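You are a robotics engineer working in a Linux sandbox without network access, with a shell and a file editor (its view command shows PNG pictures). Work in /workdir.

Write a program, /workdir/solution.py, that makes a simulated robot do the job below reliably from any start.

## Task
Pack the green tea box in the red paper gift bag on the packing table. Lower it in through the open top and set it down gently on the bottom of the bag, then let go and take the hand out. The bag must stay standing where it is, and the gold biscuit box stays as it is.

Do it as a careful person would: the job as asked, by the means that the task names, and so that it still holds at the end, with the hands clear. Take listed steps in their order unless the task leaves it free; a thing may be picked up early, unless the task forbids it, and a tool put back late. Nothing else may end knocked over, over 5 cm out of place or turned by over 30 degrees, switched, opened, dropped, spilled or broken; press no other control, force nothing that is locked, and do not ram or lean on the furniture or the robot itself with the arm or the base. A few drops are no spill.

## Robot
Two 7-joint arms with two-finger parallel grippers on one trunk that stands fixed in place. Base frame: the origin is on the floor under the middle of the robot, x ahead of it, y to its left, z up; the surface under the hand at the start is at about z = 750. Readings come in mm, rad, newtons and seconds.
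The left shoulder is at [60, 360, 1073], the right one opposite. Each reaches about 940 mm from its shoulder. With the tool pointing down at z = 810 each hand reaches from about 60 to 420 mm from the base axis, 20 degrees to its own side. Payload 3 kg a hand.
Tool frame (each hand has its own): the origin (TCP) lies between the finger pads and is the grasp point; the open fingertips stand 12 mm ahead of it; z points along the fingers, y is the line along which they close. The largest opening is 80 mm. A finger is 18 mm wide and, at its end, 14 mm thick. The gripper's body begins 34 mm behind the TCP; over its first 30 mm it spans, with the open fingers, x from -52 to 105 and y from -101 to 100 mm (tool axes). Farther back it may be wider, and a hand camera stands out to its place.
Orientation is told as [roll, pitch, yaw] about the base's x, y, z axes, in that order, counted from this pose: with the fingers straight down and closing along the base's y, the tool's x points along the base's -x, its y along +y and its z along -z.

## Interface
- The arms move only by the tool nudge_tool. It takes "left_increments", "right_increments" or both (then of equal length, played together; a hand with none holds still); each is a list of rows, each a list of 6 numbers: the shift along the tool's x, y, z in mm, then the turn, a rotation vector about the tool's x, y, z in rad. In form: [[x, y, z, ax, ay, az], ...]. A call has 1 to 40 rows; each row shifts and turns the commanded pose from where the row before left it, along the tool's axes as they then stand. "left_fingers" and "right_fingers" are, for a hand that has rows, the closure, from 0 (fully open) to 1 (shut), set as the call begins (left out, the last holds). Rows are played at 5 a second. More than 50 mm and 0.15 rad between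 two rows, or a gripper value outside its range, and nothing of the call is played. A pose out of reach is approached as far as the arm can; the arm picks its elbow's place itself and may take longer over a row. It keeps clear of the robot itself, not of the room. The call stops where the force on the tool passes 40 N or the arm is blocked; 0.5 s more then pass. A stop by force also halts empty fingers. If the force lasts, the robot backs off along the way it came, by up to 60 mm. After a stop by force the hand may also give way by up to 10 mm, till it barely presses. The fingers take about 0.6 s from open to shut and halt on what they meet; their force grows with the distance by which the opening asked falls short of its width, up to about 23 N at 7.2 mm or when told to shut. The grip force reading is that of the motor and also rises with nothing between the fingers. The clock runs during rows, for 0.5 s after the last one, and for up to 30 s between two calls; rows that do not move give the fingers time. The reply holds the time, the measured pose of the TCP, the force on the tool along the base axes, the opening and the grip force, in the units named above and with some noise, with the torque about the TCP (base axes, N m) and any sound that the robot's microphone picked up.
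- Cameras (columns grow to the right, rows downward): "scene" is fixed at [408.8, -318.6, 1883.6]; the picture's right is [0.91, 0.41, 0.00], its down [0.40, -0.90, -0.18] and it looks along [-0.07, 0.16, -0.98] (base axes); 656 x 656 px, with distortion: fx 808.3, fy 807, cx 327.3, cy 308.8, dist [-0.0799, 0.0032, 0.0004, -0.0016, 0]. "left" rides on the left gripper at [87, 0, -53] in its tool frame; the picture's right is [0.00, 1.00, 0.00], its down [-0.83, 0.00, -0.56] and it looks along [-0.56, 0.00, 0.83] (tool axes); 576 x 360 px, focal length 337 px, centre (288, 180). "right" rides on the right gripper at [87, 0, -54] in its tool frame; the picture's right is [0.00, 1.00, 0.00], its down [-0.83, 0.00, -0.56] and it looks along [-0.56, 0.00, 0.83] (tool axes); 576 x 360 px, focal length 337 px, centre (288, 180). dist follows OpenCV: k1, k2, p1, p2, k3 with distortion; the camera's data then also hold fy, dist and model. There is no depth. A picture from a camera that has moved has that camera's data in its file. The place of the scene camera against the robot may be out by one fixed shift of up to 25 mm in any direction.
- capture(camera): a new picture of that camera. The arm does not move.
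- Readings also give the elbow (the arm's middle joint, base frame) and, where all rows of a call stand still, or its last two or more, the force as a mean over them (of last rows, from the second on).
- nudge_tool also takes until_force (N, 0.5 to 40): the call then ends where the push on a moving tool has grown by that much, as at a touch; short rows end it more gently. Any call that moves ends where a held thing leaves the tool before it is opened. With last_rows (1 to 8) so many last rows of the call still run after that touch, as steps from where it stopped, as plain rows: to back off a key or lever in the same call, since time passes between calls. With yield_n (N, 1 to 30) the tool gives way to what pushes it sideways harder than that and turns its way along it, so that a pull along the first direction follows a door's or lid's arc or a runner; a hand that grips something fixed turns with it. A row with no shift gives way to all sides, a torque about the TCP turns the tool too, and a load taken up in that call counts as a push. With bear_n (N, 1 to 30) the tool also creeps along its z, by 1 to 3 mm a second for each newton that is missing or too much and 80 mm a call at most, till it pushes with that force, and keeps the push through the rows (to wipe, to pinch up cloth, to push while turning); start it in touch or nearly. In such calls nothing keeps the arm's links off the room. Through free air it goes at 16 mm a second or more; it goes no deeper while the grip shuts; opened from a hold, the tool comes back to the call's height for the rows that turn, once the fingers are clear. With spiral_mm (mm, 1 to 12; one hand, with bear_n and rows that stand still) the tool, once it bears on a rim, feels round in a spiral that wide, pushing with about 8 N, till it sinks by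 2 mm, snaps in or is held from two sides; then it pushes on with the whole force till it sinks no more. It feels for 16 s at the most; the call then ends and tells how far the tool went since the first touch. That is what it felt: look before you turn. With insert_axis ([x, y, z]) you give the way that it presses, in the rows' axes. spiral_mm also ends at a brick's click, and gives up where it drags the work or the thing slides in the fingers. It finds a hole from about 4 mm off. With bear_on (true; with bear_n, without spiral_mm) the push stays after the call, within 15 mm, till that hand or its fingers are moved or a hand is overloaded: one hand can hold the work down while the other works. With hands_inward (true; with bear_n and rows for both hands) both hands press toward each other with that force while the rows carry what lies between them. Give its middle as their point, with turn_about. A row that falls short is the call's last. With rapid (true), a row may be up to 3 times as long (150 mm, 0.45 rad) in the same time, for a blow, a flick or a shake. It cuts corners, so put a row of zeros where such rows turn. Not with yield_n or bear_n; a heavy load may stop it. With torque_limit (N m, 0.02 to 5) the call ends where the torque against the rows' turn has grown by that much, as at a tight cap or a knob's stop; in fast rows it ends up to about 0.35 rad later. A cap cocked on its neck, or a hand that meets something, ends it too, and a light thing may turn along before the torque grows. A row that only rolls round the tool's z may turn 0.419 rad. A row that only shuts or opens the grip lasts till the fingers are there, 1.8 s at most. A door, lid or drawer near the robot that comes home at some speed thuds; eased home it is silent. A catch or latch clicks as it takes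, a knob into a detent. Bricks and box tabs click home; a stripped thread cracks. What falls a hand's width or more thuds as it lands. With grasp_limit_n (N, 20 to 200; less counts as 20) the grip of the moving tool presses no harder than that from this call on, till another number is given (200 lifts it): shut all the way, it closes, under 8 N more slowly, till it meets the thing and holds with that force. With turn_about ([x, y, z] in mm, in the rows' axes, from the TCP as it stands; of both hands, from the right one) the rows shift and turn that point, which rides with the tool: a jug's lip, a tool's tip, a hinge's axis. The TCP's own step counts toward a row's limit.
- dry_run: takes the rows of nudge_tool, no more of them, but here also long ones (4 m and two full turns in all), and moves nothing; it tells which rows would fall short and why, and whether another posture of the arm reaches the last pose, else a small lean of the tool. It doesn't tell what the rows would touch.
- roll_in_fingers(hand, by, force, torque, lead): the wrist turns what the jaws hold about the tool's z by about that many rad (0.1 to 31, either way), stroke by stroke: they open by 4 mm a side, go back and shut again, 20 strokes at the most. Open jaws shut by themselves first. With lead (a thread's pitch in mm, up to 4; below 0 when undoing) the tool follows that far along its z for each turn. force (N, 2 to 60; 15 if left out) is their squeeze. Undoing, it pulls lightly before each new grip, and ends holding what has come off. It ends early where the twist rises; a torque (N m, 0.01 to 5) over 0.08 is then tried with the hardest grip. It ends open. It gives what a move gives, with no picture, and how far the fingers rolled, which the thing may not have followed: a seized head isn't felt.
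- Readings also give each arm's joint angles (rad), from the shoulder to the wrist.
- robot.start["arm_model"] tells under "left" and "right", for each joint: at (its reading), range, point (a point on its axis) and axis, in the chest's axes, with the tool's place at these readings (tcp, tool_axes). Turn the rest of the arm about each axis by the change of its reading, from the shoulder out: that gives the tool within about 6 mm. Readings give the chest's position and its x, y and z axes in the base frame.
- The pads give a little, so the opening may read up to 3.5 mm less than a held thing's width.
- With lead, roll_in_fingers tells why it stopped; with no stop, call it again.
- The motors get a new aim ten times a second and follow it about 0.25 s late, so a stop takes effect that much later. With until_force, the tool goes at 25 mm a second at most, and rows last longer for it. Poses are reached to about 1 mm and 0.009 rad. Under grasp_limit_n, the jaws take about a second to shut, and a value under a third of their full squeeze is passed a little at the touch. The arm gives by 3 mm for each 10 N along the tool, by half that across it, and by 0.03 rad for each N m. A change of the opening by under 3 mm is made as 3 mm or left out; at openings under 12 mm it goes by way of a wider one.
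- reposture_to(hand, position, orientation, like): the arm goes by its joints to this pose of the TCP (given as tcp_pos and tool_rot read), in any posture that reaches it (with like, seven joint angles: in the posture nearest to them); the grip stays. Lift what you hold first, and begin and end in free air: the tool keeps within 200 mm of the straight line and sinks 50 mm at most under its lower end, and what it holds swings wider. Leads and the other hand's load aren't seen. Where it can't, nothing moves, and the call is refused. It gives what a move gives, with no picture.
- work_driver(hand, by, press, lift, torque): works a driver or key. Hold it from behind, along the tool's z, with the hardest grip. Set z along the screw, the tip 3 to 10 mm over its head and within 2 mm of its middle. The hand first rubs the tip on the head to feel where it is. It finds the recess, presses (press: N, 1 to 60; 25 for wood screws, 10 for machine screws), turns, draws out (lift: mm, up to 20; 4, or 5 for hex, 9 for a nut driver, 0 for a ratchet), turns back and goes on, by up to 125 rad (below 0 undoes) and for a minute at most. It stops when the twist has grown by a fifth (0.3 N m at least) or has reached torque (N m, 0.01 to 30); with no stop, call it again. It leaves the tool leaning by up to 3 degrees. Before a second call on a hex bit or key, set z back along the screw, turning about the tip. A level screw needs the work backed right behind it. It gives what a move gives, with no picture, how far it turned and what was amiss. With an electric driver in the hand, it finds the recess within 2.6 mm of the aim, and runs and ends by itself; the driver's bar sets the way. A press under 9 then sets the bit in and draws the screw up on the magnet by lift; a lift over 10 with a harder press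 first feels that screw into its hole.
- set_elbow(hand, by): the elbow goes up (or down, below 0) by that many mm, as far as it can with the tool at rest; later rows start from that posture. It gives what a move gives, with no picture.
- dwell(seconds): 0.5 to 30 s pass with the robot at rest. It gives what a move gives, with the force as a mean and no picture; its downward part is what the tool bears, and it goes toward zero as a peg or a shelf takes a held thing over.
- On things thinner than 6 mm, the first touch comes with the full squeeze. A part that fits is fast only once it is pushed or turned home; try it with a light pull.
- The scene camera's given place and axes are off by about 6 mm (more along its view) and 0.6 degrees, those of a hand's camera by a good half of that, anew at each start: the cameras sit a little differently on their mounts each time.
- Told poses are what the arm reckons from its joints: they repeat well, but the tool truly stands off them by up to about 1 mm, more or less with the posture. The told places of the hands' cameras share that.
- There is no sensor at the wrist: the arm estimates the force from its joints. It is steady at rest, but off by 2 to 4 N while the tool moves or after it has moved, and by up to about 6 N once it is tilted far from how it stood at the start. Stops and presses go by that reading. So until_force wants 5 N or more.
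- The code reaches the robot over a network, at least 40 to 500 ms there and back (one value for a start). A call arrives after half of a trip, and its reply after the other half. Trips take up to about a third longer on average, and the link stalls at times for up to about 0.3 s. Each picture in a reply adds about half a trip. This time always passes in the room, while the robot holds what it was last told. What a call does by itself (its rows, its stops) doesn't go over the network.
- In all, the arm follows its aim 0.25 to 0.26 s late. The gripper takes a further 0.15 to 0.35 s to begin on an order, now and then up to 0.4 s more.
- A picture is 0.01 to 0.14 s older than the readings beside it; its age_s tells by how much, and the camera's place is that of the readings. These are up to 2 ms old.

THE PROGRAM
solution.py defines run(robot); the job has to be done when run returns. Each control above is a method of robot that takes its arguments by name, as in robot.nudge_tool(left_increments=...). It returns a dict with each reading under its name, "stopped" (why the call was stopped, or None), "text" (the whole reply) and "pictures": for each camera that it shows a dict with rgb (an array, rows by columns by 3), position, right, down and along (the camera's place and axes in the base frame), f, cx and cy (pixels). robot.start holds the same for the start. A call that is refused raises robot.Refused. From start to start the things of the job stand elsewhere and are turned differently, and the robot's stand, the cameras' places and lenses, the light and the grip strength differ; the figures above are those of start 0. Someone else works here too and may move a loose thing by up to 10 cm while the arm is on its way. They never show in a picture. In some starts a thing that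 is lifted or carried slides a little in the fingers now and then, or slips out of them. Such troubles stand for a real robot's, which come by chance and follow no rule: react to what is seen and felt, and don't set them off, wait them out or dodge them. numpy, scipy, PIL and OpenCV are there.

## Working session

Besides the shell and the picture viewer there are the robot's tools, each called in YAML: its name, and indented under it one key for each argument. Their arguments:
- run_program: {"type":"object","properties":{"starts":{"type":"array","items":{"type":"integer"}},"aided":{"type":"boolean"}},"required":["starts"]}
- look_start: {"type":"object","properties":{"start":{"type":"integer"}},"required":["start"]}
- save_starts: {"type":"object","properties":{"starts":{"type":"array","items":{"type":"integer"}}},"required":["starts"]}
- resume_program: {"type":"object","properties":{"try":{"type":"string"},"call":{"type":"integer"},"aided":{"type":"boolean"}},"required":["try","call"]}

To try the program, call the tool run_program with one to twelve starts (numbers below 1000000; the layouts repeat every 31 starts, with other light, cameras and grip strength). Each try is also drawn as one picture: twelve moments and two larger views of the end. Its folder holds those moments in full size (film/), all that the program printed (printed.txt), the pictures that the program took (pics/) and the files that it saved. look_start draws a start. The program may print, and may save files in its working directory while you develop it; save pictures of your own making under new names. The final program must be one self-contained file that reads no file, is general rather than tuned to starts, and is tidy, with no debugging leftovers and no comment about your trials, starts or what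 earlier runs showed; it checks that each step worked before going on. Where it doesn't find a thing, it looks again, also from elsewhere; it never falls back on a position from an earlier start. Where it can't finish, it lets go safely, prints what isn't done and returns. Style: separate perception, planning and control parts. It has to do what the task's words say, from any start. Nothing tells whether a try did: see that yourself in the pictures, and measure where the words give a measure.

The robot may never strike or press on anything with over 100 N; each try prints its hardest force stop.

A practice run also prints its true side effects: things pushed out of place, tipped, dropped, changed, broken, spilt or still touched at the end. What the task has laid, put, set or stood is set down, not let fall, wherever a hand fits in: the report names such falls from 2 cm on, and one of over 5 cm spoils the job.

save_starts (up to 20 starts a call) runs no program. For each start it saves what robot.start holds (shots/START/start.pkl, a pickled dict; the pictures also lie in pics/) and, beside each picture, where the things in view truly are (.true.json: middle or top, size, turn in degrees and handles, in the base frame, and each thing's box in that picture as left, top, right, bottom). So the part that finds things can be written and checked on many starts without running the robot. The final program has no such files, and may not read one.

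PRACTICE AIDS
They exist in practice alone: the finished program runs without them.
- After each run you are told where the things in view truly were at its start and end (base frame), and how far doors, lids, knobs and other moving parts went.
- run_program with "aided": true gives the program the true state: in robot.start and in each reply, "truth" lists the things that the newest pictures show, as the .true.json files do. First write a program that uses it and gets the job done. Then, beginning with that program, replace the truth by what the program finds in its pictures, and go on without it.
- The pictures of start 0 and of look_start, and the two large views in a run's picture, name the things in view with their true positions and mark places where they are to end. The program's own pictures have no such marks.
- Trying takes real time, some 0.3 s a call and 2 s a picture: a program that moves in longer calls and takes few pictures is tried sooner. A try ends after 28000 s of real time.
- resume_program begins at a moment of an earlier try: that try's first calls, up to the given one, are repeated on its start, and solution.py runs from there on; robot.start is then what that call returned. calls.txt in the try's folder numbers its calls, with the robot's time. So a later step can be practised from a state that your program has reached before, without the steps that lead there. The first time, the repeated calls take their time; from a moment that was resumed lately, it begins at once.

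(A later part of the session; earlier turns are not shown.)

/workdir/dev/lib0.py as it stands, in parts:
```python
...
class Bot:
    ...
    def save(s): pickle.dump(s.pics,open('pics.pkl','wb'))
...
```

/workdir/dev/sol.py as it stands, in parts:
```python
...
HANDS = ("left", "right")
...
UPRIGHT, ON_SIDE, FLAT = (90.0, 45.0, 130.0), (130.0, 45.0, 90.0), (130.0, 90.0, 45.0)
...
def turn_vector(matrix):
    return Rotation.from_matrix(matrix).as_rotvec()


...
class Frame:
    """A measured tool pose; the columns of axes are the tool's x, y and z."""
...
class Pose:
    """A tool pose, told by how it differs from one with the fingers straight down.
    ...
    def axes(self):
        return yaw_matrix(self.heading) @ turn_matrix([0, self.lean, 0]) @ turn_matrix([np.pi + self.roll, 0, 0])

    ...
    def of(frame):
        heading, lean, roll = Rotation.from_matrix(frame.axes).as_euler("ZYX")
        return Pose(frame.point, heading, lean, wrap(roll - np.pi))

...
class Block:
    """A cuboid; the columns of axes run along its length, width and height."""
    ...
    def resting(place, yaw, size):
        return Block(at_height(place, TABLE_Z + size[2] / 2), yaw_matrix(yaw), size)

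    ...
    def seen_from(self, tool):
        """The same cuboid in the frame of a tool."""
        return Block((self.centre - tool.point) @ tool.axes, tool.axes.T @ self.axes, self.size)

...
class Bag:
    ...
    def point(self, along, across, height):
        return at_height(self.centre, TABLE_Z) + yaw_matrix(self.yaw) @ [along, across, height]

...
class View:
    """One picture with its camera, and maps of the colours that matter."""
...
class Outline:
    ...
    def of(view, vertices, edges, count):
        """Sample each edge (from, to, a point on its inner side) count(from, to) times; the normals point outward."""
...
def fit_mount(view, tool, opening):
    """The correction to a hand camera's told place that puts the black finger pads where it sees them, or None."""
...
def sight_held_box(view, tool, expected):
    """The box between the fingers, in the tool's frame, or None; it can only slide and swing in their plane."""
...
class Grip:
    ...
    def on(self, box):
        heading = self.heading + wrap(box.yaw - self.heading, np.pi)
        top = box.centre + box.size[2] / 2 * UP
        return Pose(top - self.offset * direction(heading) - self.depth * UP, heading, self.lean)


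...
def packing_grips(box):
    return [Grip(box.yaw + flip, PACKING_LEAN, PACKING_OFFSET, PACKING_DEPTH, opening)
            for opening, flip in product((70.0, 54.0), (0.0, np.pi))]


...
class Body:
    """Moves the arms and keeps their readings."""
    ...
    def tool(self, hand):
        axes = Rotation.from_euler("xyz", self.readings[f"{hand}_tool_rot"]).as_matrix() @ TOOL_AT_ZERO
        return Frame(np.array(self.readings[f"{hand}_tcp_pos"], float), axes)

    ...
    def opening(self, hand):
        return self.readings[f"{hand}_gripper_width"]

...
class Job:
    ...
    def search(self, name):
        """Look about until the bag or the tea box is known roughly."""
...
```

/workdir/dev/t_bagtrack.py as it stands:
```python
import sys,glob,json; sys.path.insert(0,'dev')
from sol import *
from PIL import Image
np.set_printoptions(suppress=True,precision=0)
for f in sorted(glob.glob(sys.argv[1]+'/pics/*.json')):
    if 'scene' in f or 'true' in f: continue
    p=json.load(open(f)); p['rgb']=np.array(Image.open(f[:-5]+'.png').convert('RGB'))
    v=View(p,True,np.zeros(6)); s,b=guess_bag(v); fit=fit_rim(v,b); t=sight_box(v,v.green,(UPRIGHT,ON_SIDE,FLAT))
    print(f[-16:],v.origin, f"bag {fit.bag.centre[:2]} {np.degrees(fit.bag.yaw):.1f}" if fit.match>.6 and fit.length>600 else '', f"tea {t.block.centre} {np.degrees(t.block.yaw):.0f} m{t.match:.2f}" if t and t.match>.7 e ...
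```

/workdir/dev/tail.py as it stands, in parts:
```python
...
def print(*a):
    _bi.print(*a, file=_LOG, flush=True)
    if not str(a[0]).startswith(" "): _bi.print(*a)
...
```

```bash
cd /workdir; python3 - <<'E'
import glob,re,numpy as np
for f in sorted(glob.glob('runs/0*/log.txt')):
    if f[5:8] in ('039','040'): continue
    L=open(f).read().split('\n'); cur=''; z0=None
    for i,l in enumerate(L):
        if re.match(r'(Pack|Move) h',l): cur=l; z0=None
        m=re.search(r'sight_held_box: d\[(.*)\] swing(.*)',l)
        if m and (np.linalg.norm([*map(float,m.group(1).split())])>5 or abs(float(m.group(2)))>2): print('SLIDE',f[5:-8],cur[:34],l.strip())
        m=re.match(r'  t(\d+) (\w) (\d+)r \[(.*?)\] hd\S+ ln\S+ w(\S+)',l)
        if m:
            p=np.array([*map(float,m.group(4).split())])
            if z0 is None and abs(float(m.group(5))-44.5)<2: z0=(int(m.group(1)),p)
            if 'left the tool' in l and z0: print('  slip',f[5:-8],cur[:26],'dt',int(m.group(1))-z0[0],'rise',round(p[2]-z0[1][2]),'flat',round(np.linalg.norm((p-z0[1])[:2])))
E
```

```text
  slip 012_start2  dt 39 rise 59 flat 108
  slip 012_start2  dt 69 rise 250 flat 124
  slip 012_start5  dt 4 rise 169 flat 22
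  slip 012_start5  dt 36 rise 134 flat 23
  slip 013_start5  dt 48 rise 257 flat 0
  slip 013_start67  dt 13 rise 149 flat 0
  slip 013_start67  dt 29 rise 59 flat 0
  slip 029_start14 Pack h130 r ln22 o28 w70 g dt 2 rise 41 flat 3
  slip 029_start17 Pack h130 r ln22 o28 w70 g dt 1 rise 40 flat 1
  slip 029_start17 Pack h130 r ln22 o28 w70 g dt 1 rise 54 flat 1
SLIDE 029_start19 Move h130 l ln-35 o0 w70 gap38 to  sight_held_box: d[-2.  -1.2 -0.9] swing-2.2
  slip 029_start2 Pack h130 r ln22 o28 w70 g dt 3 rise 180 flat 2
  slip 031_start20 Pack h130 r ln22 o28 w70 g dt 4 rise 274 flat 26
  slip 031_start32 Pack h130 l ln22 o28 w70 g dt 2 rise 59 flat 0
  slip 031_start32 Pack h130 l ln22 o28 w70 g dt 17 rise 343 flat 315
  slip 038_start32 Pack h130 l ln22 o28 w70 g dt 2 rise 60 flat 0
  slip 038_start32 Pack h130 l ln22 o28 w70 g dt 2 rise 55 flat 21
  slip 038_start32 Pack h130 l ln22 o28 w70 g dt 13 rise 341 flat 113
SLIDE 038_start32 Move h90 l ln35 o-45 w70 gap11 to  sight_held_box: d[ 7.   0.6 25.1] swing-17.6
  slip 042_start105 Move h130 l ln0 o0 w54 gap dt 4 rise 27 flat 79
SLIDE 042_start105 Move h130 r ln0 o18 w70 gap17 to [ sight_held_box: d[-0.1 -1.3 21.9] swing-0.2
SLIDE 042_start110 Move h130 r ln0 o18 w70 gap13 to [ sight_held_box: d[-4.4 -1.  22.9] swing0.5
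  slip 042_start110 Pack h130 r ln22 o28 w70 g dt 8 rise 341 flat 126
  slip 042_start110 Move h90 r ln-35 o45 w70 g dt 13 rise 148 flat 51
  slip 042_start110 Pack h130 r ln22 o28 w70 g dt 2 rise 59 flat 1
  slip 042_start115 Pack h130 r ln22 o28 w70 g dt 6 rise 342 flat 44
SLIDE 042_start123 Move h130 r ln-35 o0 w70 gap17 to  sight_held_box: d[-4.4 -0.7 -4.5] swing-4.6
  slip 042_start123 Pack h130 r ln22 o28 w70 g dt 2 rise 40 flat 17
SLIDE 043_start124 Pack h130 r ln22 o28 w70 gap32 sight_held_box: d[-4.1  0.1 -3.7] swing-0.4
SLIDE 043_start126 Move h130 r ln-50 o18 w70 gap37 to sight_held_box: d[-2.4  2.  -2.4] swing-4.2
  slip 043_start126 Pack h130 r ln22 o28 w70 g dt 4 rise 156 flat 2
  slip 043_start126 Move h90 r ln-35 o45 w70 g dt 2 rise 48 flat 8
  slip 043_start131 Pack h130 r ln22 o28 w70 g dt 5 rise 343 flat 5
  slip 043_start131 Pack h130 l ln22 o28 w70 g dt 2 rise 61 flat 3
  slip 043_start131 Pack h130 l ln22 o28 w70 g dt 1 rise 49 flat 1
  slip 043_start131 Pack h130 l ln22 o28 w70 g dt 2 rise 50 flat 1
  slip 043_start131 Pack h130 l ln22 o28 w70 g dt 4 rise 227 flat 1
  slip 043_start131 Move h90 l ln-45 o45 w70 g dt 2 rise 54 flat 17
  slip 043_start131 Pack h130 l ln22 o28 w70 g dt 7 rise 342 flat 113
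SLIDE 043_start131 Move h90 l ln0 o-18 w70 gap18 to [ sight_held_box: d[-6.3 -0.2 23.9] swing0.3
  slip 043_start131 Move h90 l ln-35 o45 w70 g dt 25 rise 386 flat 76
SLIDE 043_start135 Move h130 r ln-35 o18 w70 gap15 to sight_held_box: d[-1.5 -1.1 -0. ] swing-2.4
  slip 043_start135 Pack h130 r ln22 o28 w70 g dt 2 rise 60 flat 3
  slip 044_start136 Pack h130 r ln22 o28 w70 g dt 1 rise 52 flat 0
SLIDE 044_start141 Move h130 r ln-20 o18 w70 gap12 to sight_held_box: d[-15.6  -1.4  18.7] swing0.1
  slip 044_start141 Pack h130 r ln22 o28 w70 g dt 3 rise 80 flat 3
SLIDE 044_start143 Move h130 l ln-35 o0 w70 gap39 to  sight_held_box: d[-3.5  0.  -3.3] swing-4.3
```

```bash
cd /workdir; for r in 042_start105 042_start110 043_start131 044_start141 038_start32; do echo "=== $r"; grep -n -B8 -A7 -E 'sight_held_box: d\[.* (18\.7|2[1-5]\.[0-9])\]' runs/$r/log.txt | sed -E 's/ q\[[^]]*\]//' | cut -c1-190; done
```

```text
=== 042_start105
47-  pic6 right
48-    refit: [427.5 -51.9 815. ] y85.9 m0.95
49-  t73 r 18r [429.1 -33.6 865.5] hd-94 ln0 w69.9 F[0.1, -1.5, -0.7]  
50-  pic7 right
51-    sight_held_box: d[-2.1  0.1  1. ] swing-0.1
52-  t76 r 5r [429.1 -33.5 865.7] hd-94 ln0 w44.2 F[-0.4, -1.8, -0.3]  
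53-  t80 r 15r [372.4  17.7 886.7] hd-94 ln0 w43.7 F[0.5, -3.4, 10.3]  
54-  pic8 right
55:    sight_held_box: d[-0.1 -1.3 21.9] swing-0.2
56-  t83 r 3r [372.2  17.7 886.6] hd-94 ln0 w43.7 F[-0.4, -1.0, -0.2] stopped in row 3 (right hand): the force on the tool changed by as much as was asked; the commanded pose now l 
57-  t85 r 4r [371.3  16.9 886.4] hd-94 ln0 w55.9 F[-0.3, -0.8, -0.4]  
58-  t87 r 4r [371.5  17.  971.7] hd-94 ln0 w55.9 F[-1.4, -1.9, -1.6]  
59-    plan_giving_way: [ 341.1  207.1 1326. ]
60-  t90 l 9r [ 341.5  207.4 1326.3] hd106 ln0 w56.1 F[-1.1, -2.1, 0.3]  
61-  t92 r 4r [ 371.3   17.7 1101.6] hd-94 ln0 w55.9 F[0.3, -0.3, -0.1]  
62-    plan_giving_way: [ 379.9  368.2 1326. ]
=== 042_start110
44-  pic6 right
45-    refit: [550.6 -60.5 815. ] y-66.2 m0.99
46-  t61 r 18r [543.  -43.5 865.4] hd-66 ln0 w69.9 F[-0.6, 0.2, 1.2]  
47-  pic7 right
48-    sight_held_box: d[-0.8 -0.2  0.8] swing0.3
49-  t64 r 5r [542.9 -43.6 865.5] hd-66 ln0 w43.7 F[-0.9, 0.0, 0.9]  
50-  t66 r 9r [543.5 -13.7 886.6] hd-66 ln0 w43.3 F[-2.3, -3.3, 11.3]  
51-  pic8 right
52:    sight_held_box: d[-4.4 -1.  22.9] swing0.5
53-  t68 r 2r [543.4 -13.2 886.6] hd-66 ln0 w43.3 F[-0.2, -0.7, 1.1] stopped in row 2 (right hand): the force on the tool changed by as much as was asked; the commanded pose now l 
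54-  t70 r 4r [542.4 -13.6 886.6] hd-66 ln0 w56.2 F[0.0, -0.9, 1.2]  
55-  t72 r 4r [543.5 -14.6 972. ] hd-66 ln0 w56.2 F[-0.4, -1.6, -0.2]  
56-  t74 r 4r [ 543.1  -15.1 1101.5] hd-66 ln0 w56.2 F[0.4, 0.6, -1.3]  
57-  t76 r 8r [ 528.3   24.3 1194.1] hd-67 ln-25 w56.2 F[2.3, 1.1, -0.6]  
58-  pic9 right
59-    sight_box: tea [549.5 -27.2 815. ] y-66.5 m0.96 True
=== 043_start131
433-  pic79 left
434-    refit: [379.5 283.  795. ] y75.5 m1.00
435-  t796 l 18r [384.  300.6 825.6] hd76 ln-0 w69.9 F[0.4, -1.4, 0.4]  
436-  pic80 left
437-    sight_held_box: d[-0.2  0.3  1.1] swing0.2
438-  t798 l 5r [384.2 300.8 825.6] hd76 ln-0 w44.2 F[1.2, -1.1, 0.0]  
439-  t803 l 21r [406.3 466.4 847.5] hd76 ln-0 w44.2 F[-1.6, -5.0, 16.4]  
440-  pic81 left
441:    sight_held_box: d[-6.3 -0.2 23.9] swing0.3
442-  t804 l 2r [405.8 467.4 847.1] hd75 ln-0 w44.1 F[0.6, -0.5, -1.7] stopped in row 2 (left hand): the force on the tool changed by as much as was asked; the commanded pose now li 
443-  t806 l 4r [405.  467.4 847. ] hd75 ln-0 w56.1 F[0.9, -0.7, -0.6]  
444-  t807 l 4r [404.2 467.  932.4] hd75 ln0 w56.1 F[0.2, -2.4, 0.1]  
445-  t809 l 5r [ 405.1  466.3 1102.3] hd75 ln0 w56.1 F[1.1, -2.4, 0.1]  
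446-  t814 l 20r [ 453.5  430.3 1152.8] hd166 ln-26 w56.1 F[0.3, -2.2, -0.5]  
447-  pic82 left
448-    sight_box: tea [399.6 445.5 795. ] y76.4 m0.98 True
=== 044_start141
22-  pic2 right
23-    refit: [589.9 -95.6 815. ] y69.0 m1.00
24-  t23 r 19r [596.5 -79.4 865. ] hd-111 ln-20 w69.9 F[-0.2, 1.7, 1.6]  
25-  pic3 right
26-    sight_held_box: d[-0.5 -0.3  1. ] swing0.2
27-  t26 r 5r [596.5 -79.1 865.3] hd-111 ln-20 w44.2 F[0.2, 2.0, 1.3]  
28-  t29 r 15r [556.8 -13.5 887.1] hd-111 ln-20 w44.2 F[1.0, -3.7, 15.6]  
29-  pic4 right
30:    sight_held_box: d[-15.6  -1.4  18.7] swing0.1
31-  t31 r 3r [557.2 -13.6 886.7] hd-111 ln-20 w44.2 F[0.7, 0.8, 2.3] stopped in row 3 (right hand): the force on the tool changed by as much as was asked; the commanded pose now l 
32-  t32 r 4r [556.3 -13.4 886.6] hd-111 ln-20 w56.2 F[-0.5, 0.9, 1.7]  
33-  t34 r 4r [566.2  14.1 966.3] hd-111 ln-20 w56.2 F[-0.3, -0.1, 0.3]  
34-  t35 r 4r [ 565.9   14.3 1102.7] hd-111 ln-20 w56.2 F[-0.1, 0.4, 1.1]  
35-  t39 r 14r [ 557.2 -352.8 1269.3] hd177 ln-26 w56.2 F[1.6, -0.9, 0.6]  
36-  pic5 right
37-    fit_rim: [ 500.2 -349.  1046. ] y86.9 m0.98 len970 ends260
=== 038_start32
97-  pic16 left TRUE tea [856.0, 470.0, 795.0] y139.0 t90; bag [742.5  35.2 750. ] top 1051.0
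98-    refit: [859.5 470.8 795. ] y48.6 m1.00
99-  t195 l 18r [829.6 436.3 817.8] hd-131 ln35 w69.6 F[-0.9, -1.0, 0.3]  
100-  pic17 left TRUE tea [856.0, 470.0, 795.0] y139.0 t90; bag [742.5  35.2 750. ] top 1051.0
101-    sight_held_box: d[ 0.5  0.5 -0.8] swing0.1
102-  t197 l 5r [829.6 436.4 818. ] hd-131 ln35 w44.2 F[-1.2, -1.2, 0.2]  
103-  t204 l 33r [729.1 325.  876.8] hd-86 ln-55 w43.7 F[1.3, 0.1, 1.0]  
104-  pic18 left TRUE tea [732.0, 281.0, 826.0] y93.0 t162; bag [742.5  35.2 750. ] top 1051.0
105:    sight_held_box: d[ 7.   0.6 25.1] swing-17.6
106-  t208 l 9r [728.8 324.7 865.9] hd-86 ln-72 w43.7 F[0.2, 0.6, -1.0]  
107-  t211 l 14r [728.4 324.2 850.2] hd-86 ln-72 w43.7 F[-0.8, -1.9, -0.4] stopped in row 14 (left hand): the force on the tool changed by as much as was asked; the commanded pose now l 
108-  t213 l 4r [728.4 324.2 850.2] hd-86 ln-72 w55.7 F[-0.6, -1.8, -0.9]  
109-  t214 l 4r [723.1 405.2 876.3] hd-86 ln-72 w55.7 F[0.3, -2.4, -3.1]  
110-  t217 l 7r [ 723.4  404.3 1132.3] hd-85 ln-72 w55.7 F[-0.4, -1.6, -3.3]  
111-  t220 l 14r [ 728.3  317.6 1193.6] hd-87 ln-26 w55.7 F[-0.3, 0.1, -0.6]  
112-  pic19 left TRUE tea [731.0, 267.0, 815.0] y93.0 t180; bag [742.5  35.2 750. ] top 1051.0
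```

run_program:
  starts: [158,159,160,161,162,163,164,165,166,167,168,169]

```text
start 158: the program ran to its end; ended at 457 s after 146 calls; force stops 0; side effects: none; picture: runs/047_start158/film.png
truly, at the start (base frame, mm): tea box middle [629.0, 339.0, 815.0], turned -142.0 degrees; red gift bag middle [501.0, -50.0, 883.0]; red cord middle [437.0, -46.0, 1009.0]
truly, at the end (base frame, mm): tea box middle [485.0, -101.0, 816.0], turned -170.0 degrees; red gift bag middle [501.0, -50.0, 883.0]; red cord middle [437.0, -46.0, 1009.0]; red cord middle [582.0, -55.0, 928.0]
Setback: the box slipped out of the fingers.
The tea box is packed in the bag.

start 159: the program ran to its end; ended at 72 s after 23 calls; force stops 0; side effects: none; picture: runs/047_start159/film.png
truly, at the start (base frame, mm): tea box middle [454.0, -18.0, 815.0], turned -41.0 degrees; red gift bag middle [501.0, -350.0, 883.0]; red cord middle [437.0, -346.0, 1009.0]
truly, at the end (base frame, mm): tea box middle [491.0, -297.0, 816.0], turned -8.0 degrees; red gift bag middle [501.0, -350.0, 883.0]; red cord middle [436.0, -347.0, 1009.0]
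The tea box is packed in the bag.

start 160: the program ran to its end; ended at 93 s after 25 calls; force stops 0; side effects: none; picture: runs/047_start160/film.png
truly, at the start (base frame, mm): tea box middle [559.0, 332.0, 815.0], turned 30.0 degrees; red gift bag middle [501.0, -50.0, 883.0]; red cord middle [437.0, -46.0, 1009.0]
truly, at the end (base frame, mm): tea box middle [489.0, 5.0, 816.0], turned 172.0 degrees; red gift bag middle [501.0, -50.0, 883.0]; red cord middle [437.0, -46.0, 1009.0]
The tea box is packed in the bag.

start 161: the program ran to its end; ended at 118 s after 44 calls; force stops 0; side effects: none; picture: runs/047_start161/film.png
truly, at the start (base frame, mm): tea box middle [746.0, 35.0, 815.0], turned 151.0 degrees; red gift bag middle [501.0, -350.0, 883.0]; red cord middle [437.0, -346.0, 1009.0]; red cord middle [582.0, -355.0, 928.0]
truly, at the end (base frame, mm): tea box middle [489.0, -293.0, 816.0], turned 171.0 degrees; red gift bag middle [501.0, -350.0, 883.0]; red cord middle [437.0, -346.0, 1009.0]; red cord middle [582.0, -355.0, 928.0]
The tea box is packed in the bag.

start 162: the program ran to its end; ended at 132 s after 44 calls; force stops 0; side effects: none; picture: runs/047_start162/film.png
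truly, at the start (base frame, mm): tea box middle [378.0, 330.0, 815.0], turned -90.0 degrees; red gift bag middle [501.0, 50.0, 883.0]; red cord middle [437.0, 54.0, 1009.0]
truly, at the end (base frame, mm): tea box middle [490.0, -4.0, 816.0], turned 2.0 degrees; red gift bag middle [504.0, 48.0, 883.0]; red cord middle [439.0, 50.0, 1010.0]
Setback: the box slipped out of the fingers.
The tea box is packed in the bag.

start 163: the program ran to its end; ended at 76 s after 25 calls; force stops 0; side effects: none; picture: runs/047_start163/film.png
truly, at the start (base frame, mm): tea box middle [397.0, -20.0, 815.0], turned -90.0 degrees; red gift bag middle [551.0, -300.0, 883.0]; red cord middle [487.0, -296.0, 1009.0]
truly, at the end (base frame, mm): tea box middle [543.0, -244.0, 816.0], turned -8.0 degrees; red gift bag middle [551.0, -300.0, 883.0]; red cord middle [486.0, -297.0, 1009.0]
The tea box is packed in the bag.

start 164: the program ran to its end; ended at 139 s after 45 calls; force stops 0; side effects: none; picture: runs/047_start164/film.png
truly, at the start (base frame, mm): tea box middle [638.0, 140.0, 815.0], turned -45.0 degrees; red gift bag middle [501.0, -400.0, 883.0]; red cord middle [437.0, -396.0, 1009.0]
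truly, at the end (base frame, mm): tea box middle [489.0, -347.0, 816.0], turned -8.0 degrees; red gift bag middle [502.0, -400.0, 883.0]; red cord middle [438.0, -396.0, 1009.0]; red cord middle [583.0, -405.0, 928.0]
The tea box is packed in the bag.

start 165: the program ran to its end; ended at 75 s after 23 calls; force stops 0; side effects: none; picture: runs/047_start165/film.png
truly, at the start (base frame, mm): tea box middle [731.0, 359.0, 815.0], turned 110.0 degrees; red gift bag middle [501.0, 50.0, 883.0]; red cord middle [437.0, 54.0, 1009.0]
truly, at the end (base frame, mm): tea box middle [488.0, 106.0, 816.0], turned -8.0 degrees; red gift bag middle [501.0, 50.0, 883.0]; red cord middle [437.0, 54.0, 1009.0]
The tea box is packed in the bag.

start 166: the program ran to its end; ended at 125 s after 44 calls; force stops 0; side effects: none; picture: runs/047_start166/film.png
truly, at the start (base frame, mm): tea box middle [453.0, -154.0, 815.0], turned -110.0 degrees; red gift bag middle [501.0, -400.0, 883.0]; red cord middle [437.0, -396.0, 1009.0]; red cord middle [582.0, -405.0, 928.0]
truly, at the end (base frame, mm): tea box middle [485.0, -450.0, 816.0], turned 4.0 degrees; red gift bag middle [501.0, -400.0, 883.0]; red cord middle [437.0, -396.0, 1010.0]; red cord middle [582.0, -404.0, 928.0]
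The tea box is packed in the bag.

start 167: the program ran to its end; ended at 883 s after 343 calls; force stops 1, the hardest at 40 N; side effects: marker black was pushed out of place; picture: runs/047_start167/film.png
truly, at the start (base frame, mm): tea box middle [470.0, -90.0, 815.0], turned -94.0 degrees; red gift bag middle [501.0, -350.0, 883.0]; red cord middle [437.0, -346.0, 1009.0]
truly, at the end (base frame, mm): tea box middle [491.0, -293.0, 816.0], turned -8.0 degrees; red gift bag middle [501.0, -350.0, 883.0]; red cord middle [437.0, -346.0, 1009.0]
Setback: the box slipped out of the fingers.
Setback: the box slipped out of the fingers.
Setback: the box slipped out of the fingers.
Setback: the box slipped out of the fingers.
Setback: the box slipped out of the fingers.
Setback: the box slipped out of the fingers.
Setback: the box slipped out of the fingers.
Setback: the box slipped out of the fingers.
Setback: the box slipped out of the fingers.
Setback: the box slipped out of the fingers.
The tea box is packed in the bag.

start 168: the program ran to its end; ended at 86 s after 25 calls; force stops 0; side effects: none; picture: runs/047_start168/film.png
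truly, at the start (base frame, mm): tea box middle [634.0, 85.0, 815.0], turned -143.0 degrees; red gift bag middle [501.0, -300.0, 883.0]; red cord middle [437.0, -296.0, 1009.0]; red cord middle [582.0, -305.0, 928.0]
truly, at the end (base frame, mm): tea box middle [495.0, -244.0, 816.0], turned -9.0 degrees; red gift bag middle [501.0, -300.0, 883.0]; red cord middle [437.0, -296.0, 1009.0]; red cord middle [582.0, -305.0, 928.0]
The tea box is packed in the bag.

start 169: the program ran to its end; ended at 156 s after 58 calls; force stops 0; side effects: none; picture: runs/047_start169/film.png
truly, at the start (base frame, mm): tea box middle [480.0, -5.0, 815.0], turned -148.0 degrees; red gift bag middle [501.0, -350.0, 883.0]; red cord middle [437.0, -346.0, 1009.0]; red cord middle [582.0, -355.0, 928.0]
truly, at the end (base frame, mm): tea box middle [488.0, -295.0, 816.0], turned 172.0 degrees; red gift bag middle [501.0, -350.0, 883.0]; red cord middle [436.0, -348.0, 1010.0]; red cord middle [582.0, -355.0, 928.0]
Setback: the tea box is not between the fingers.
Setback: the tea box is not between the fingers.
Setback: the box slipped out of the fingers.
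The tea box is packed in the bag.
```

View /workdir/runs/047_start167/film.png

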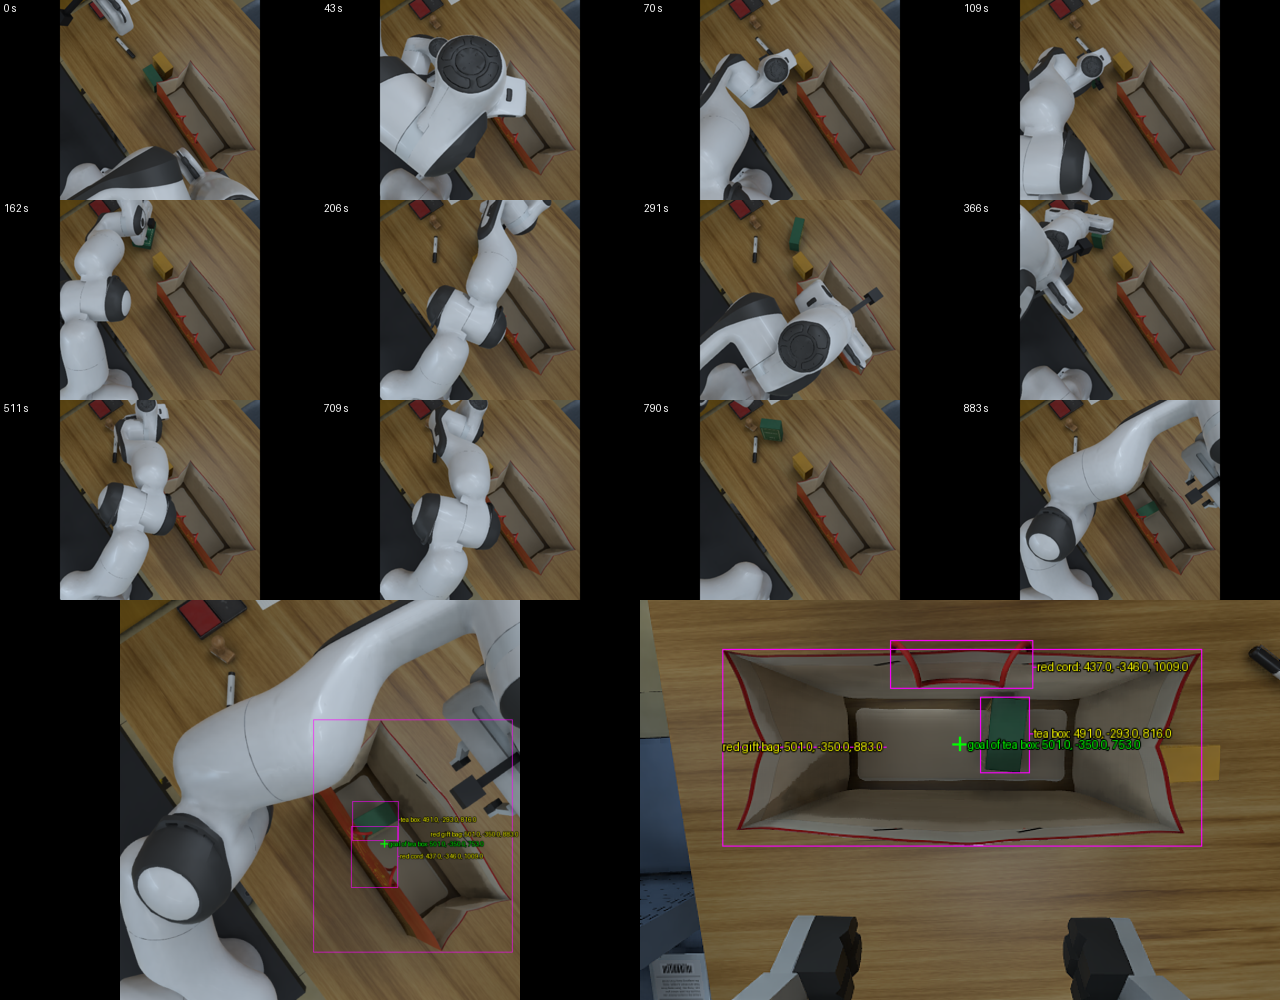

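```bash
cd /workdir; cat > dev/sheet.py <<'E'
import sys,glob,json,numpy as np,cv2
from PIL import Image
fs=[f for f in sorted(glob.glob(sys.argv[1]+'/pics/*.png')) if 'scene' not in f and '/000_' not in f]
a,b=int(sys.argv[2]),int(sys.argv[3]); cols=int(sys.argv[4]) if len(sys.argv)>4 else 4
w=1600//cols; h=w*360//576; T=[]
for f in fs[a:b]:
    im=cv2.resize(np.array(Image.open(f).convert('RGB')),(w,h),interpolation=cv2.INTER_AREA); cv2.putText(im,f.split('/')[-1][:5],(3,14),0,0.5,(255,255,0),1); T.append(im)
while len(T)%cols: T.append(np.zeros_like(T[0]))
Image.fromarray(np.vstack([np.hstack(T[i:i+cols]) for i in range(0,len(T),cols)])).save(sys.argv[5] if len(sys.argv)>5 else 'dev/m.png'); print(len(fs))
E
python3 dev/sheet.py runs/047_start169 0 24 4
```

```text
19
```

View /workdir/dev/m.png

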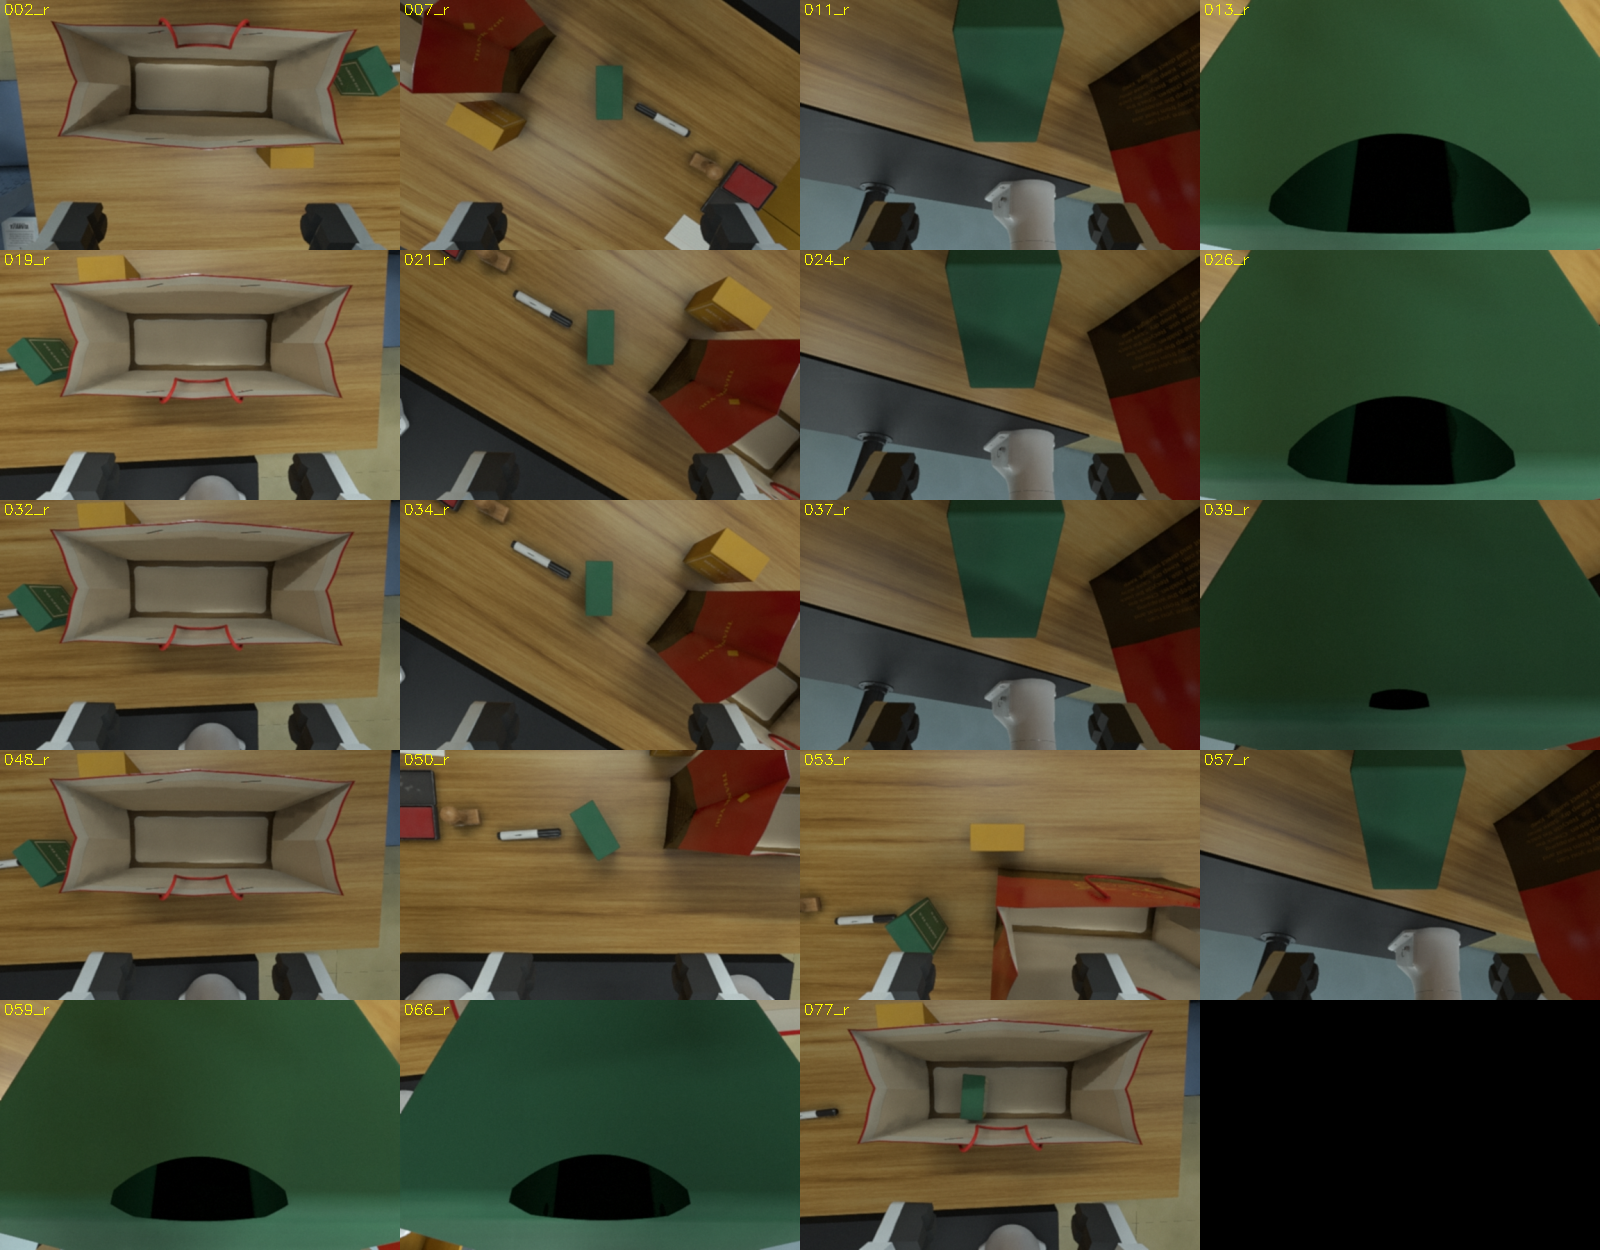

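save_starts:
  starts: [158,159,160,161,162,163,164,165,166,167,168,169]

```text
shots/158: start.pkl, pics/000_scene.true.json, pics/000_right.true.json, pics/000_left.true.json
shots/159: start.pkl, pics/000_scene.true.json, pics/000_right.true.json, pics/000_left.true.json
shots/160: start.pkl, pics/000_scene.true.json, pics/000_right.true.json, pics/000_left.true.json
shots/161: start.pkl, pics/000_scene.true.json, pics/000_right.true.json, pics/000_left.true.json
shots/162: start.pkl, pics/000_scene.true.json, pics/000_right.true.json, pics/000_left.true.json
shots/163: start.pkl, pics/000_scene.true.json, pics/000_right.true.json, pics/000_left.true.json
shots/164: start.pkl, pics/000_scene.true.json, pics/000_right.true.json, pics/000_left.true.json
shots/165: start.pkl, pics/000_scene.true.json, pics/000_right.true.json, pics/000_left.true.json
shots/166: start.pkl, pics/000_scene.true.json, pics/000_right.true.json, pics/000_left.true.json
shots/167: start.pkl, pics/000_scene.true.json, pics/000_right.true.json, pics/000_left.true.json
shots/168: start.pkl, pics/000_scene.true.json, pics/000_right.true.json, pics/000_left.true.json
shots/169: start.pkl, pics/000_scene.true.json, pics/000_right.true.json, pics/000_left.true.json
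```

```bash
cd /workdir; cat > dev/t_held.py <<'E'
"""sight_held_box on the close pictures of runs without a log: expected box from the picture before."""
import sys,glob,json,pickle; sys.path.insert(0,'dev')
import sol
from sol import *
from PIL import Image
np.set_printoptions(suppress=True,precision=1,linewidth=200)
class R: pass
def load(run):
    i=run.split('start')[1]; r=R(); r.start=pickle.load(open(f'shots/{i}/start.pkl','rb')); b=Body(r); M={}; rel={}
    for h in HANDS:
        v=View(r.start['pictures'][h],True,np.zeros(6)); t=b.tool(h); m=fit_mount(v,t,b.opening(h)); M[h]=np.zeros(6) if m is None else m
        rel[h]=((t.point-v.origin)@v.axes, v.axes.T@t.axes)
    for f in sorted(glob.glob(run+'/pics/*.json')):
        if 'scene' in f or 'true' in f or '/000_' in f: continue
        p=json.load(open(f)); h='left' if 'left' in f else 'right'; p['rgb']=np.array(Image.open(f[:-5]+'.png').convert('RGB'))
        v=View(p,True,M[h]); yield f,p['rgb'],v,Frame(v.origin+v.axes@rel[h][0],v.axes@rel[h][1]),M[h]
if __name__=='__main__':
  box=Block.resting(np.zeros(2),0.0,UPRIGHT); exp=box.seen_from(packing_grips(box)[0].on(box))
  for run in sys.argv[1:]:
    for f,rgb,v,t,m in load(run):
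        P=Pose.of(t)
        if abs(np.degrees(P.lean)-22)<3 and abs(t.point[2]-870)<5 or (v.green>.5).mean()>.6 and t.point[2]>1150:
            log=[]; fb=sol.fit_block
            def spy(*a): r=fb(*a); log.append(r); return r
            sol.fit_block=spy; s=sight_held_box(v,t,exp); sol.fit_block=fb
            b=log[0][0].seen_from(t)
            print(f[5:-5],t.point,m[:3],'d',b.centre-exp.centre,f"swing {np.degrees(turn_vector(b.axes@exp.axes.T)[1]):.1f}",log[0][1:],'ok' if s else 'NONE')
E
python3 dev/t_held.py runs/047_start169
```

```text
047_start169/pics/013_right [453.5 -24.1 870.6] [-1.2  0.7  8.4] d [ 1.5 -1.1 -1.5] swing -0.6 (30, 30) NONE
047_start169/pics/026_right [454.4 -24.  870.5] [-1.2  0.7  8.4] d [ 0.7 -1.8 -1.5] swing -0.7 (29, 29) NONE
047_start169/pics/039_right [455.8 -23.4 871.4] [-1.2  0.7  8.4] d [-0.5 -1.7  0. ] swing -0.9 (60, 61) ok
047_start169/pics/059_right [442.4 -30.6 871.2] [-1.2  0.7  8.4] d [ 0.5 -0.4 -0.5] swing -0.8 (52, 52) ok
047_start169/pics/066_right [ 471.6 -295.  1210. ] [-1.2  0.7  8.4] d [ 0.1  0.3 -0.2] swing -1.1 (56, 57) ok
```

```bash
cd /workdir; python3 dev/sheet.py runs/047_start167 0 42 6; python3 dev/t_bagtrack.py runs/047_start167 | grep tea | awk '{print}' | cut -c1-110 | head -70
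```

```text
102
cs/000_left.json [ 324.   -5. 1384.]  tea [477. -90. 815.] 84 m0.95
s/007_right.json [ 477.  -90. 1282.]  tea [473. -87. 815.] 85 m0.95
s/009_right.json [ 539.  -70. 1280.]  tea [473. -86. 815.] 86 m0.98
cs/015_left.json [ 479.   -4. 1012.]  tea [471. -95. 815.] 86 m0.99
s/029_right.json [ 503. -348. 1356.] bag [ 503. -347.] -93.4 tea [405. -22. 815.] 86 m0.76
s/033_right.json [ 402.  -30. 1279.]  tea [403. -24. 815.] 85 m0.99
s/040_right.json [ 393. -130.  968.]  tea [398. -40. 815.] 85 m0.78
s/050_right.json [ 502. -347. 1354.] bag [ 503. -347.] -93.4 tea [398.  36. 795.] 86 m0.78
s/053_right.json [ 403.    2. 1281.]  tea [405. -12. 815.] 86 m0.98
s/060_right.json [ 397. -117.  968.]  tea [402. -14. 815.] 86 m0.98
s/073_right.json [ 407.   15. 1281.]  tea [503. 137. 772.] 38 m0.80
s/075_right.json [ 501.  135. 1220.]  tea [500. 135. 772.] 39 m0.75
s/078_right.json [ 558.  136. 1244.]  tea [502. 134. 772.] 40 m0.87
s/099_right.json [ 609.  123. 1216.]  tea [602. 125. 772.] 41 m0.99
s/101_right.json [ 539.  -70. 1279.]  tea [602. 123. 772.] 41 m0.99
s/105_right.json [521.  85. 942.]  tea [590. 119. 772.] 41 m0.94
s/113_right.json [ 502. -348. 1356.] bag [ 503. -347.] -93.4 tea [661.  67. 795.] 41 m0.99
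s/116_right.json [ 652.   65. 1239.]  tea [651.  62. 795.] 41 m0.99
s/119_right.json [720. 121. 964.]  tea [666.  71. 795.] 42 m0.92
s/132_right.json [ 503. -348. 1356.] bag [ 500. -351.] -93.5 tea [565.  51. 815.] 4 m0.72
s/134_right.json [ 580.   92. 1240.]  tea [581.  89. 795.] 41 m0.98
s/137_right.json [ 539.  -70. 1280.]  tea [579.  89. 795.] 41 m0.98
cs/141_left.json [641. 146. 978.]  tea [596. 106. 795.] 42 m0.81
cs/144_left.json [597. 103. 919.]  tea [565.  79. 795.] 41 m0.73
s/150_right.json [ 501. -348. 1356.] bag [ 500. -351.] -93.5 tea [619.  78. 795.] 42 m0.80
s/154_right.json [ 668.   85. 1280.]  tea [616.  77. 795.] 40 m0.98
s/156_right.json [ 540.  -70. 1280.]  tea [617.  76. 795.] 40 m0.98
cs/159_left.json [679. 131. 977.]  tea [634.  91. 795.] 40 m0.79
s/173_right.json [ 591.  106. 1280.]  tea [620. 123. 795.] 40 m0.99
cs/177_left.json [684. 179. 978.]  tea [630. 131. 795.] 40 m0.77
cs/180_left.json [638. 135. 918.]  tea [606. 112. 795.] 40 m0.73
s/194_right.json [ 555.  122. 1282.]  tea [551. 118. 815.] 40 m1.00
s/196_right.json [ 540.  -71. 1279.]  tea [550. 118. 815.] 40 m0.98
s/200_right.json [470.  56. 968.]  tea [539. 113. 815.] 40 m0.80
s/212_right.json [ 572.  139. 1280.]  tea [543. 263. 772.] 88 m0.82
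s/220_right.json [ 599.  259. 1245.]  tea [528. 265. 795.] 89 m0.70
s/224_right.json [ 483.  263. 1245.]  tea [543. 259. 772.] 88 m0.74
s/226_right.json [ 450.  324. 1234.]  tea [542. 260. 772.] 87 m0.77
s/230_right.json [444. 210. 920.]  tea [544. 261. 772.] 88 m0.74
s/240_right.json [ 548.  256. 1219.]  tea [548. 255. 772.] 94 m0.98
s/242_right.json [455. 196. 920.]  tea [550. 257. 772.] 94 m0.83
s/253_right.json [ 612.  152. 1217.]  tea [614. 154. 772.] 115 m0.99
s/257_right.json [508. 106. 920.]  tea [611. 155. 772.] 115 m0.98
s/265_right.json [ 501. -348. 1356.] bag [ 503. -347.] -93.4 tea [675. 133. 772.] 114 m0.98
s/267_right.json [ 671.  125. 1218.]  tea [672. 125. 772.] 115 m0.99
s/269_right.json [ 539.  -70. 1281.]  tea [665.  96. 815.] 111 m0.78
s/273_right.json [568.  78. 921.]  tea [662. 124. 772.] 115 m0.85
s/280_right.json [ 502. -348. 1356.] bag [ 503. -347.] -93.4 tea [705. 131. 772.] 115 m0.99
s/283_right.json [ 700.  124. 1219.]  tea [698. 121. 772.] 115 m0.99
cs/288_left.json [680. 210. 943.]  tea [696. 130. 772.] 115 m0.87
s/298_right.json [ 626.   90. 1240.]  tea [623.  87. 795.] 115 m0.98
s/300_right.json [ 539.  -69. 1280.]  tea [622.  87. 795.] 115 m0.98
cs/303_left.json [577. 188. 968.]  tea [623.  89. 795.] 115 m0.83
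s/316_right.json [ 542.  129. 1279.]  tea [558. 107. 815.] 121 m0.98
s/318_right.json [ 539.  -69. 1279.]  tea [558. 107. 815.] 121 m0.96
s/321_right.json [614.  21. 968.]  tea [558. 109. 815.] 121 m0.96
s/332_right.json [ 546.  135. 1279.]  tea [549. 126. 815.] 129 m0.98
s/335_right.json [615.  47. 967.]  tea [559. 116. 815.] 128 m0.80
s/346_right.json [ 534.  152. 1281.]  tea [541. 141. 815.] 131 m0.98
s/349_right.json [612.  67. 966.]  tea [551. 132. 815.] 131 m0.80
s/361_right.json [ 523.  165. 1280.]  tea [532. 156. 815.] 135 m0.98
s/364_right.json [609.  85. 967.]  tea [543. 146. 815.] 135 m0.80
s/374_right.json [ 513.  179. 1277.]  tea [524. 166. 815.] 135 m0.98
s/377_right.json [600.  96. 968.]  tea [535. 156. 815.] 135 m0.80
s/394_right.json [ 502. -348. 1355.] bag [ 504. -347.] -93.5 tea [ 495. -288.  815.] 171 m0.98
```

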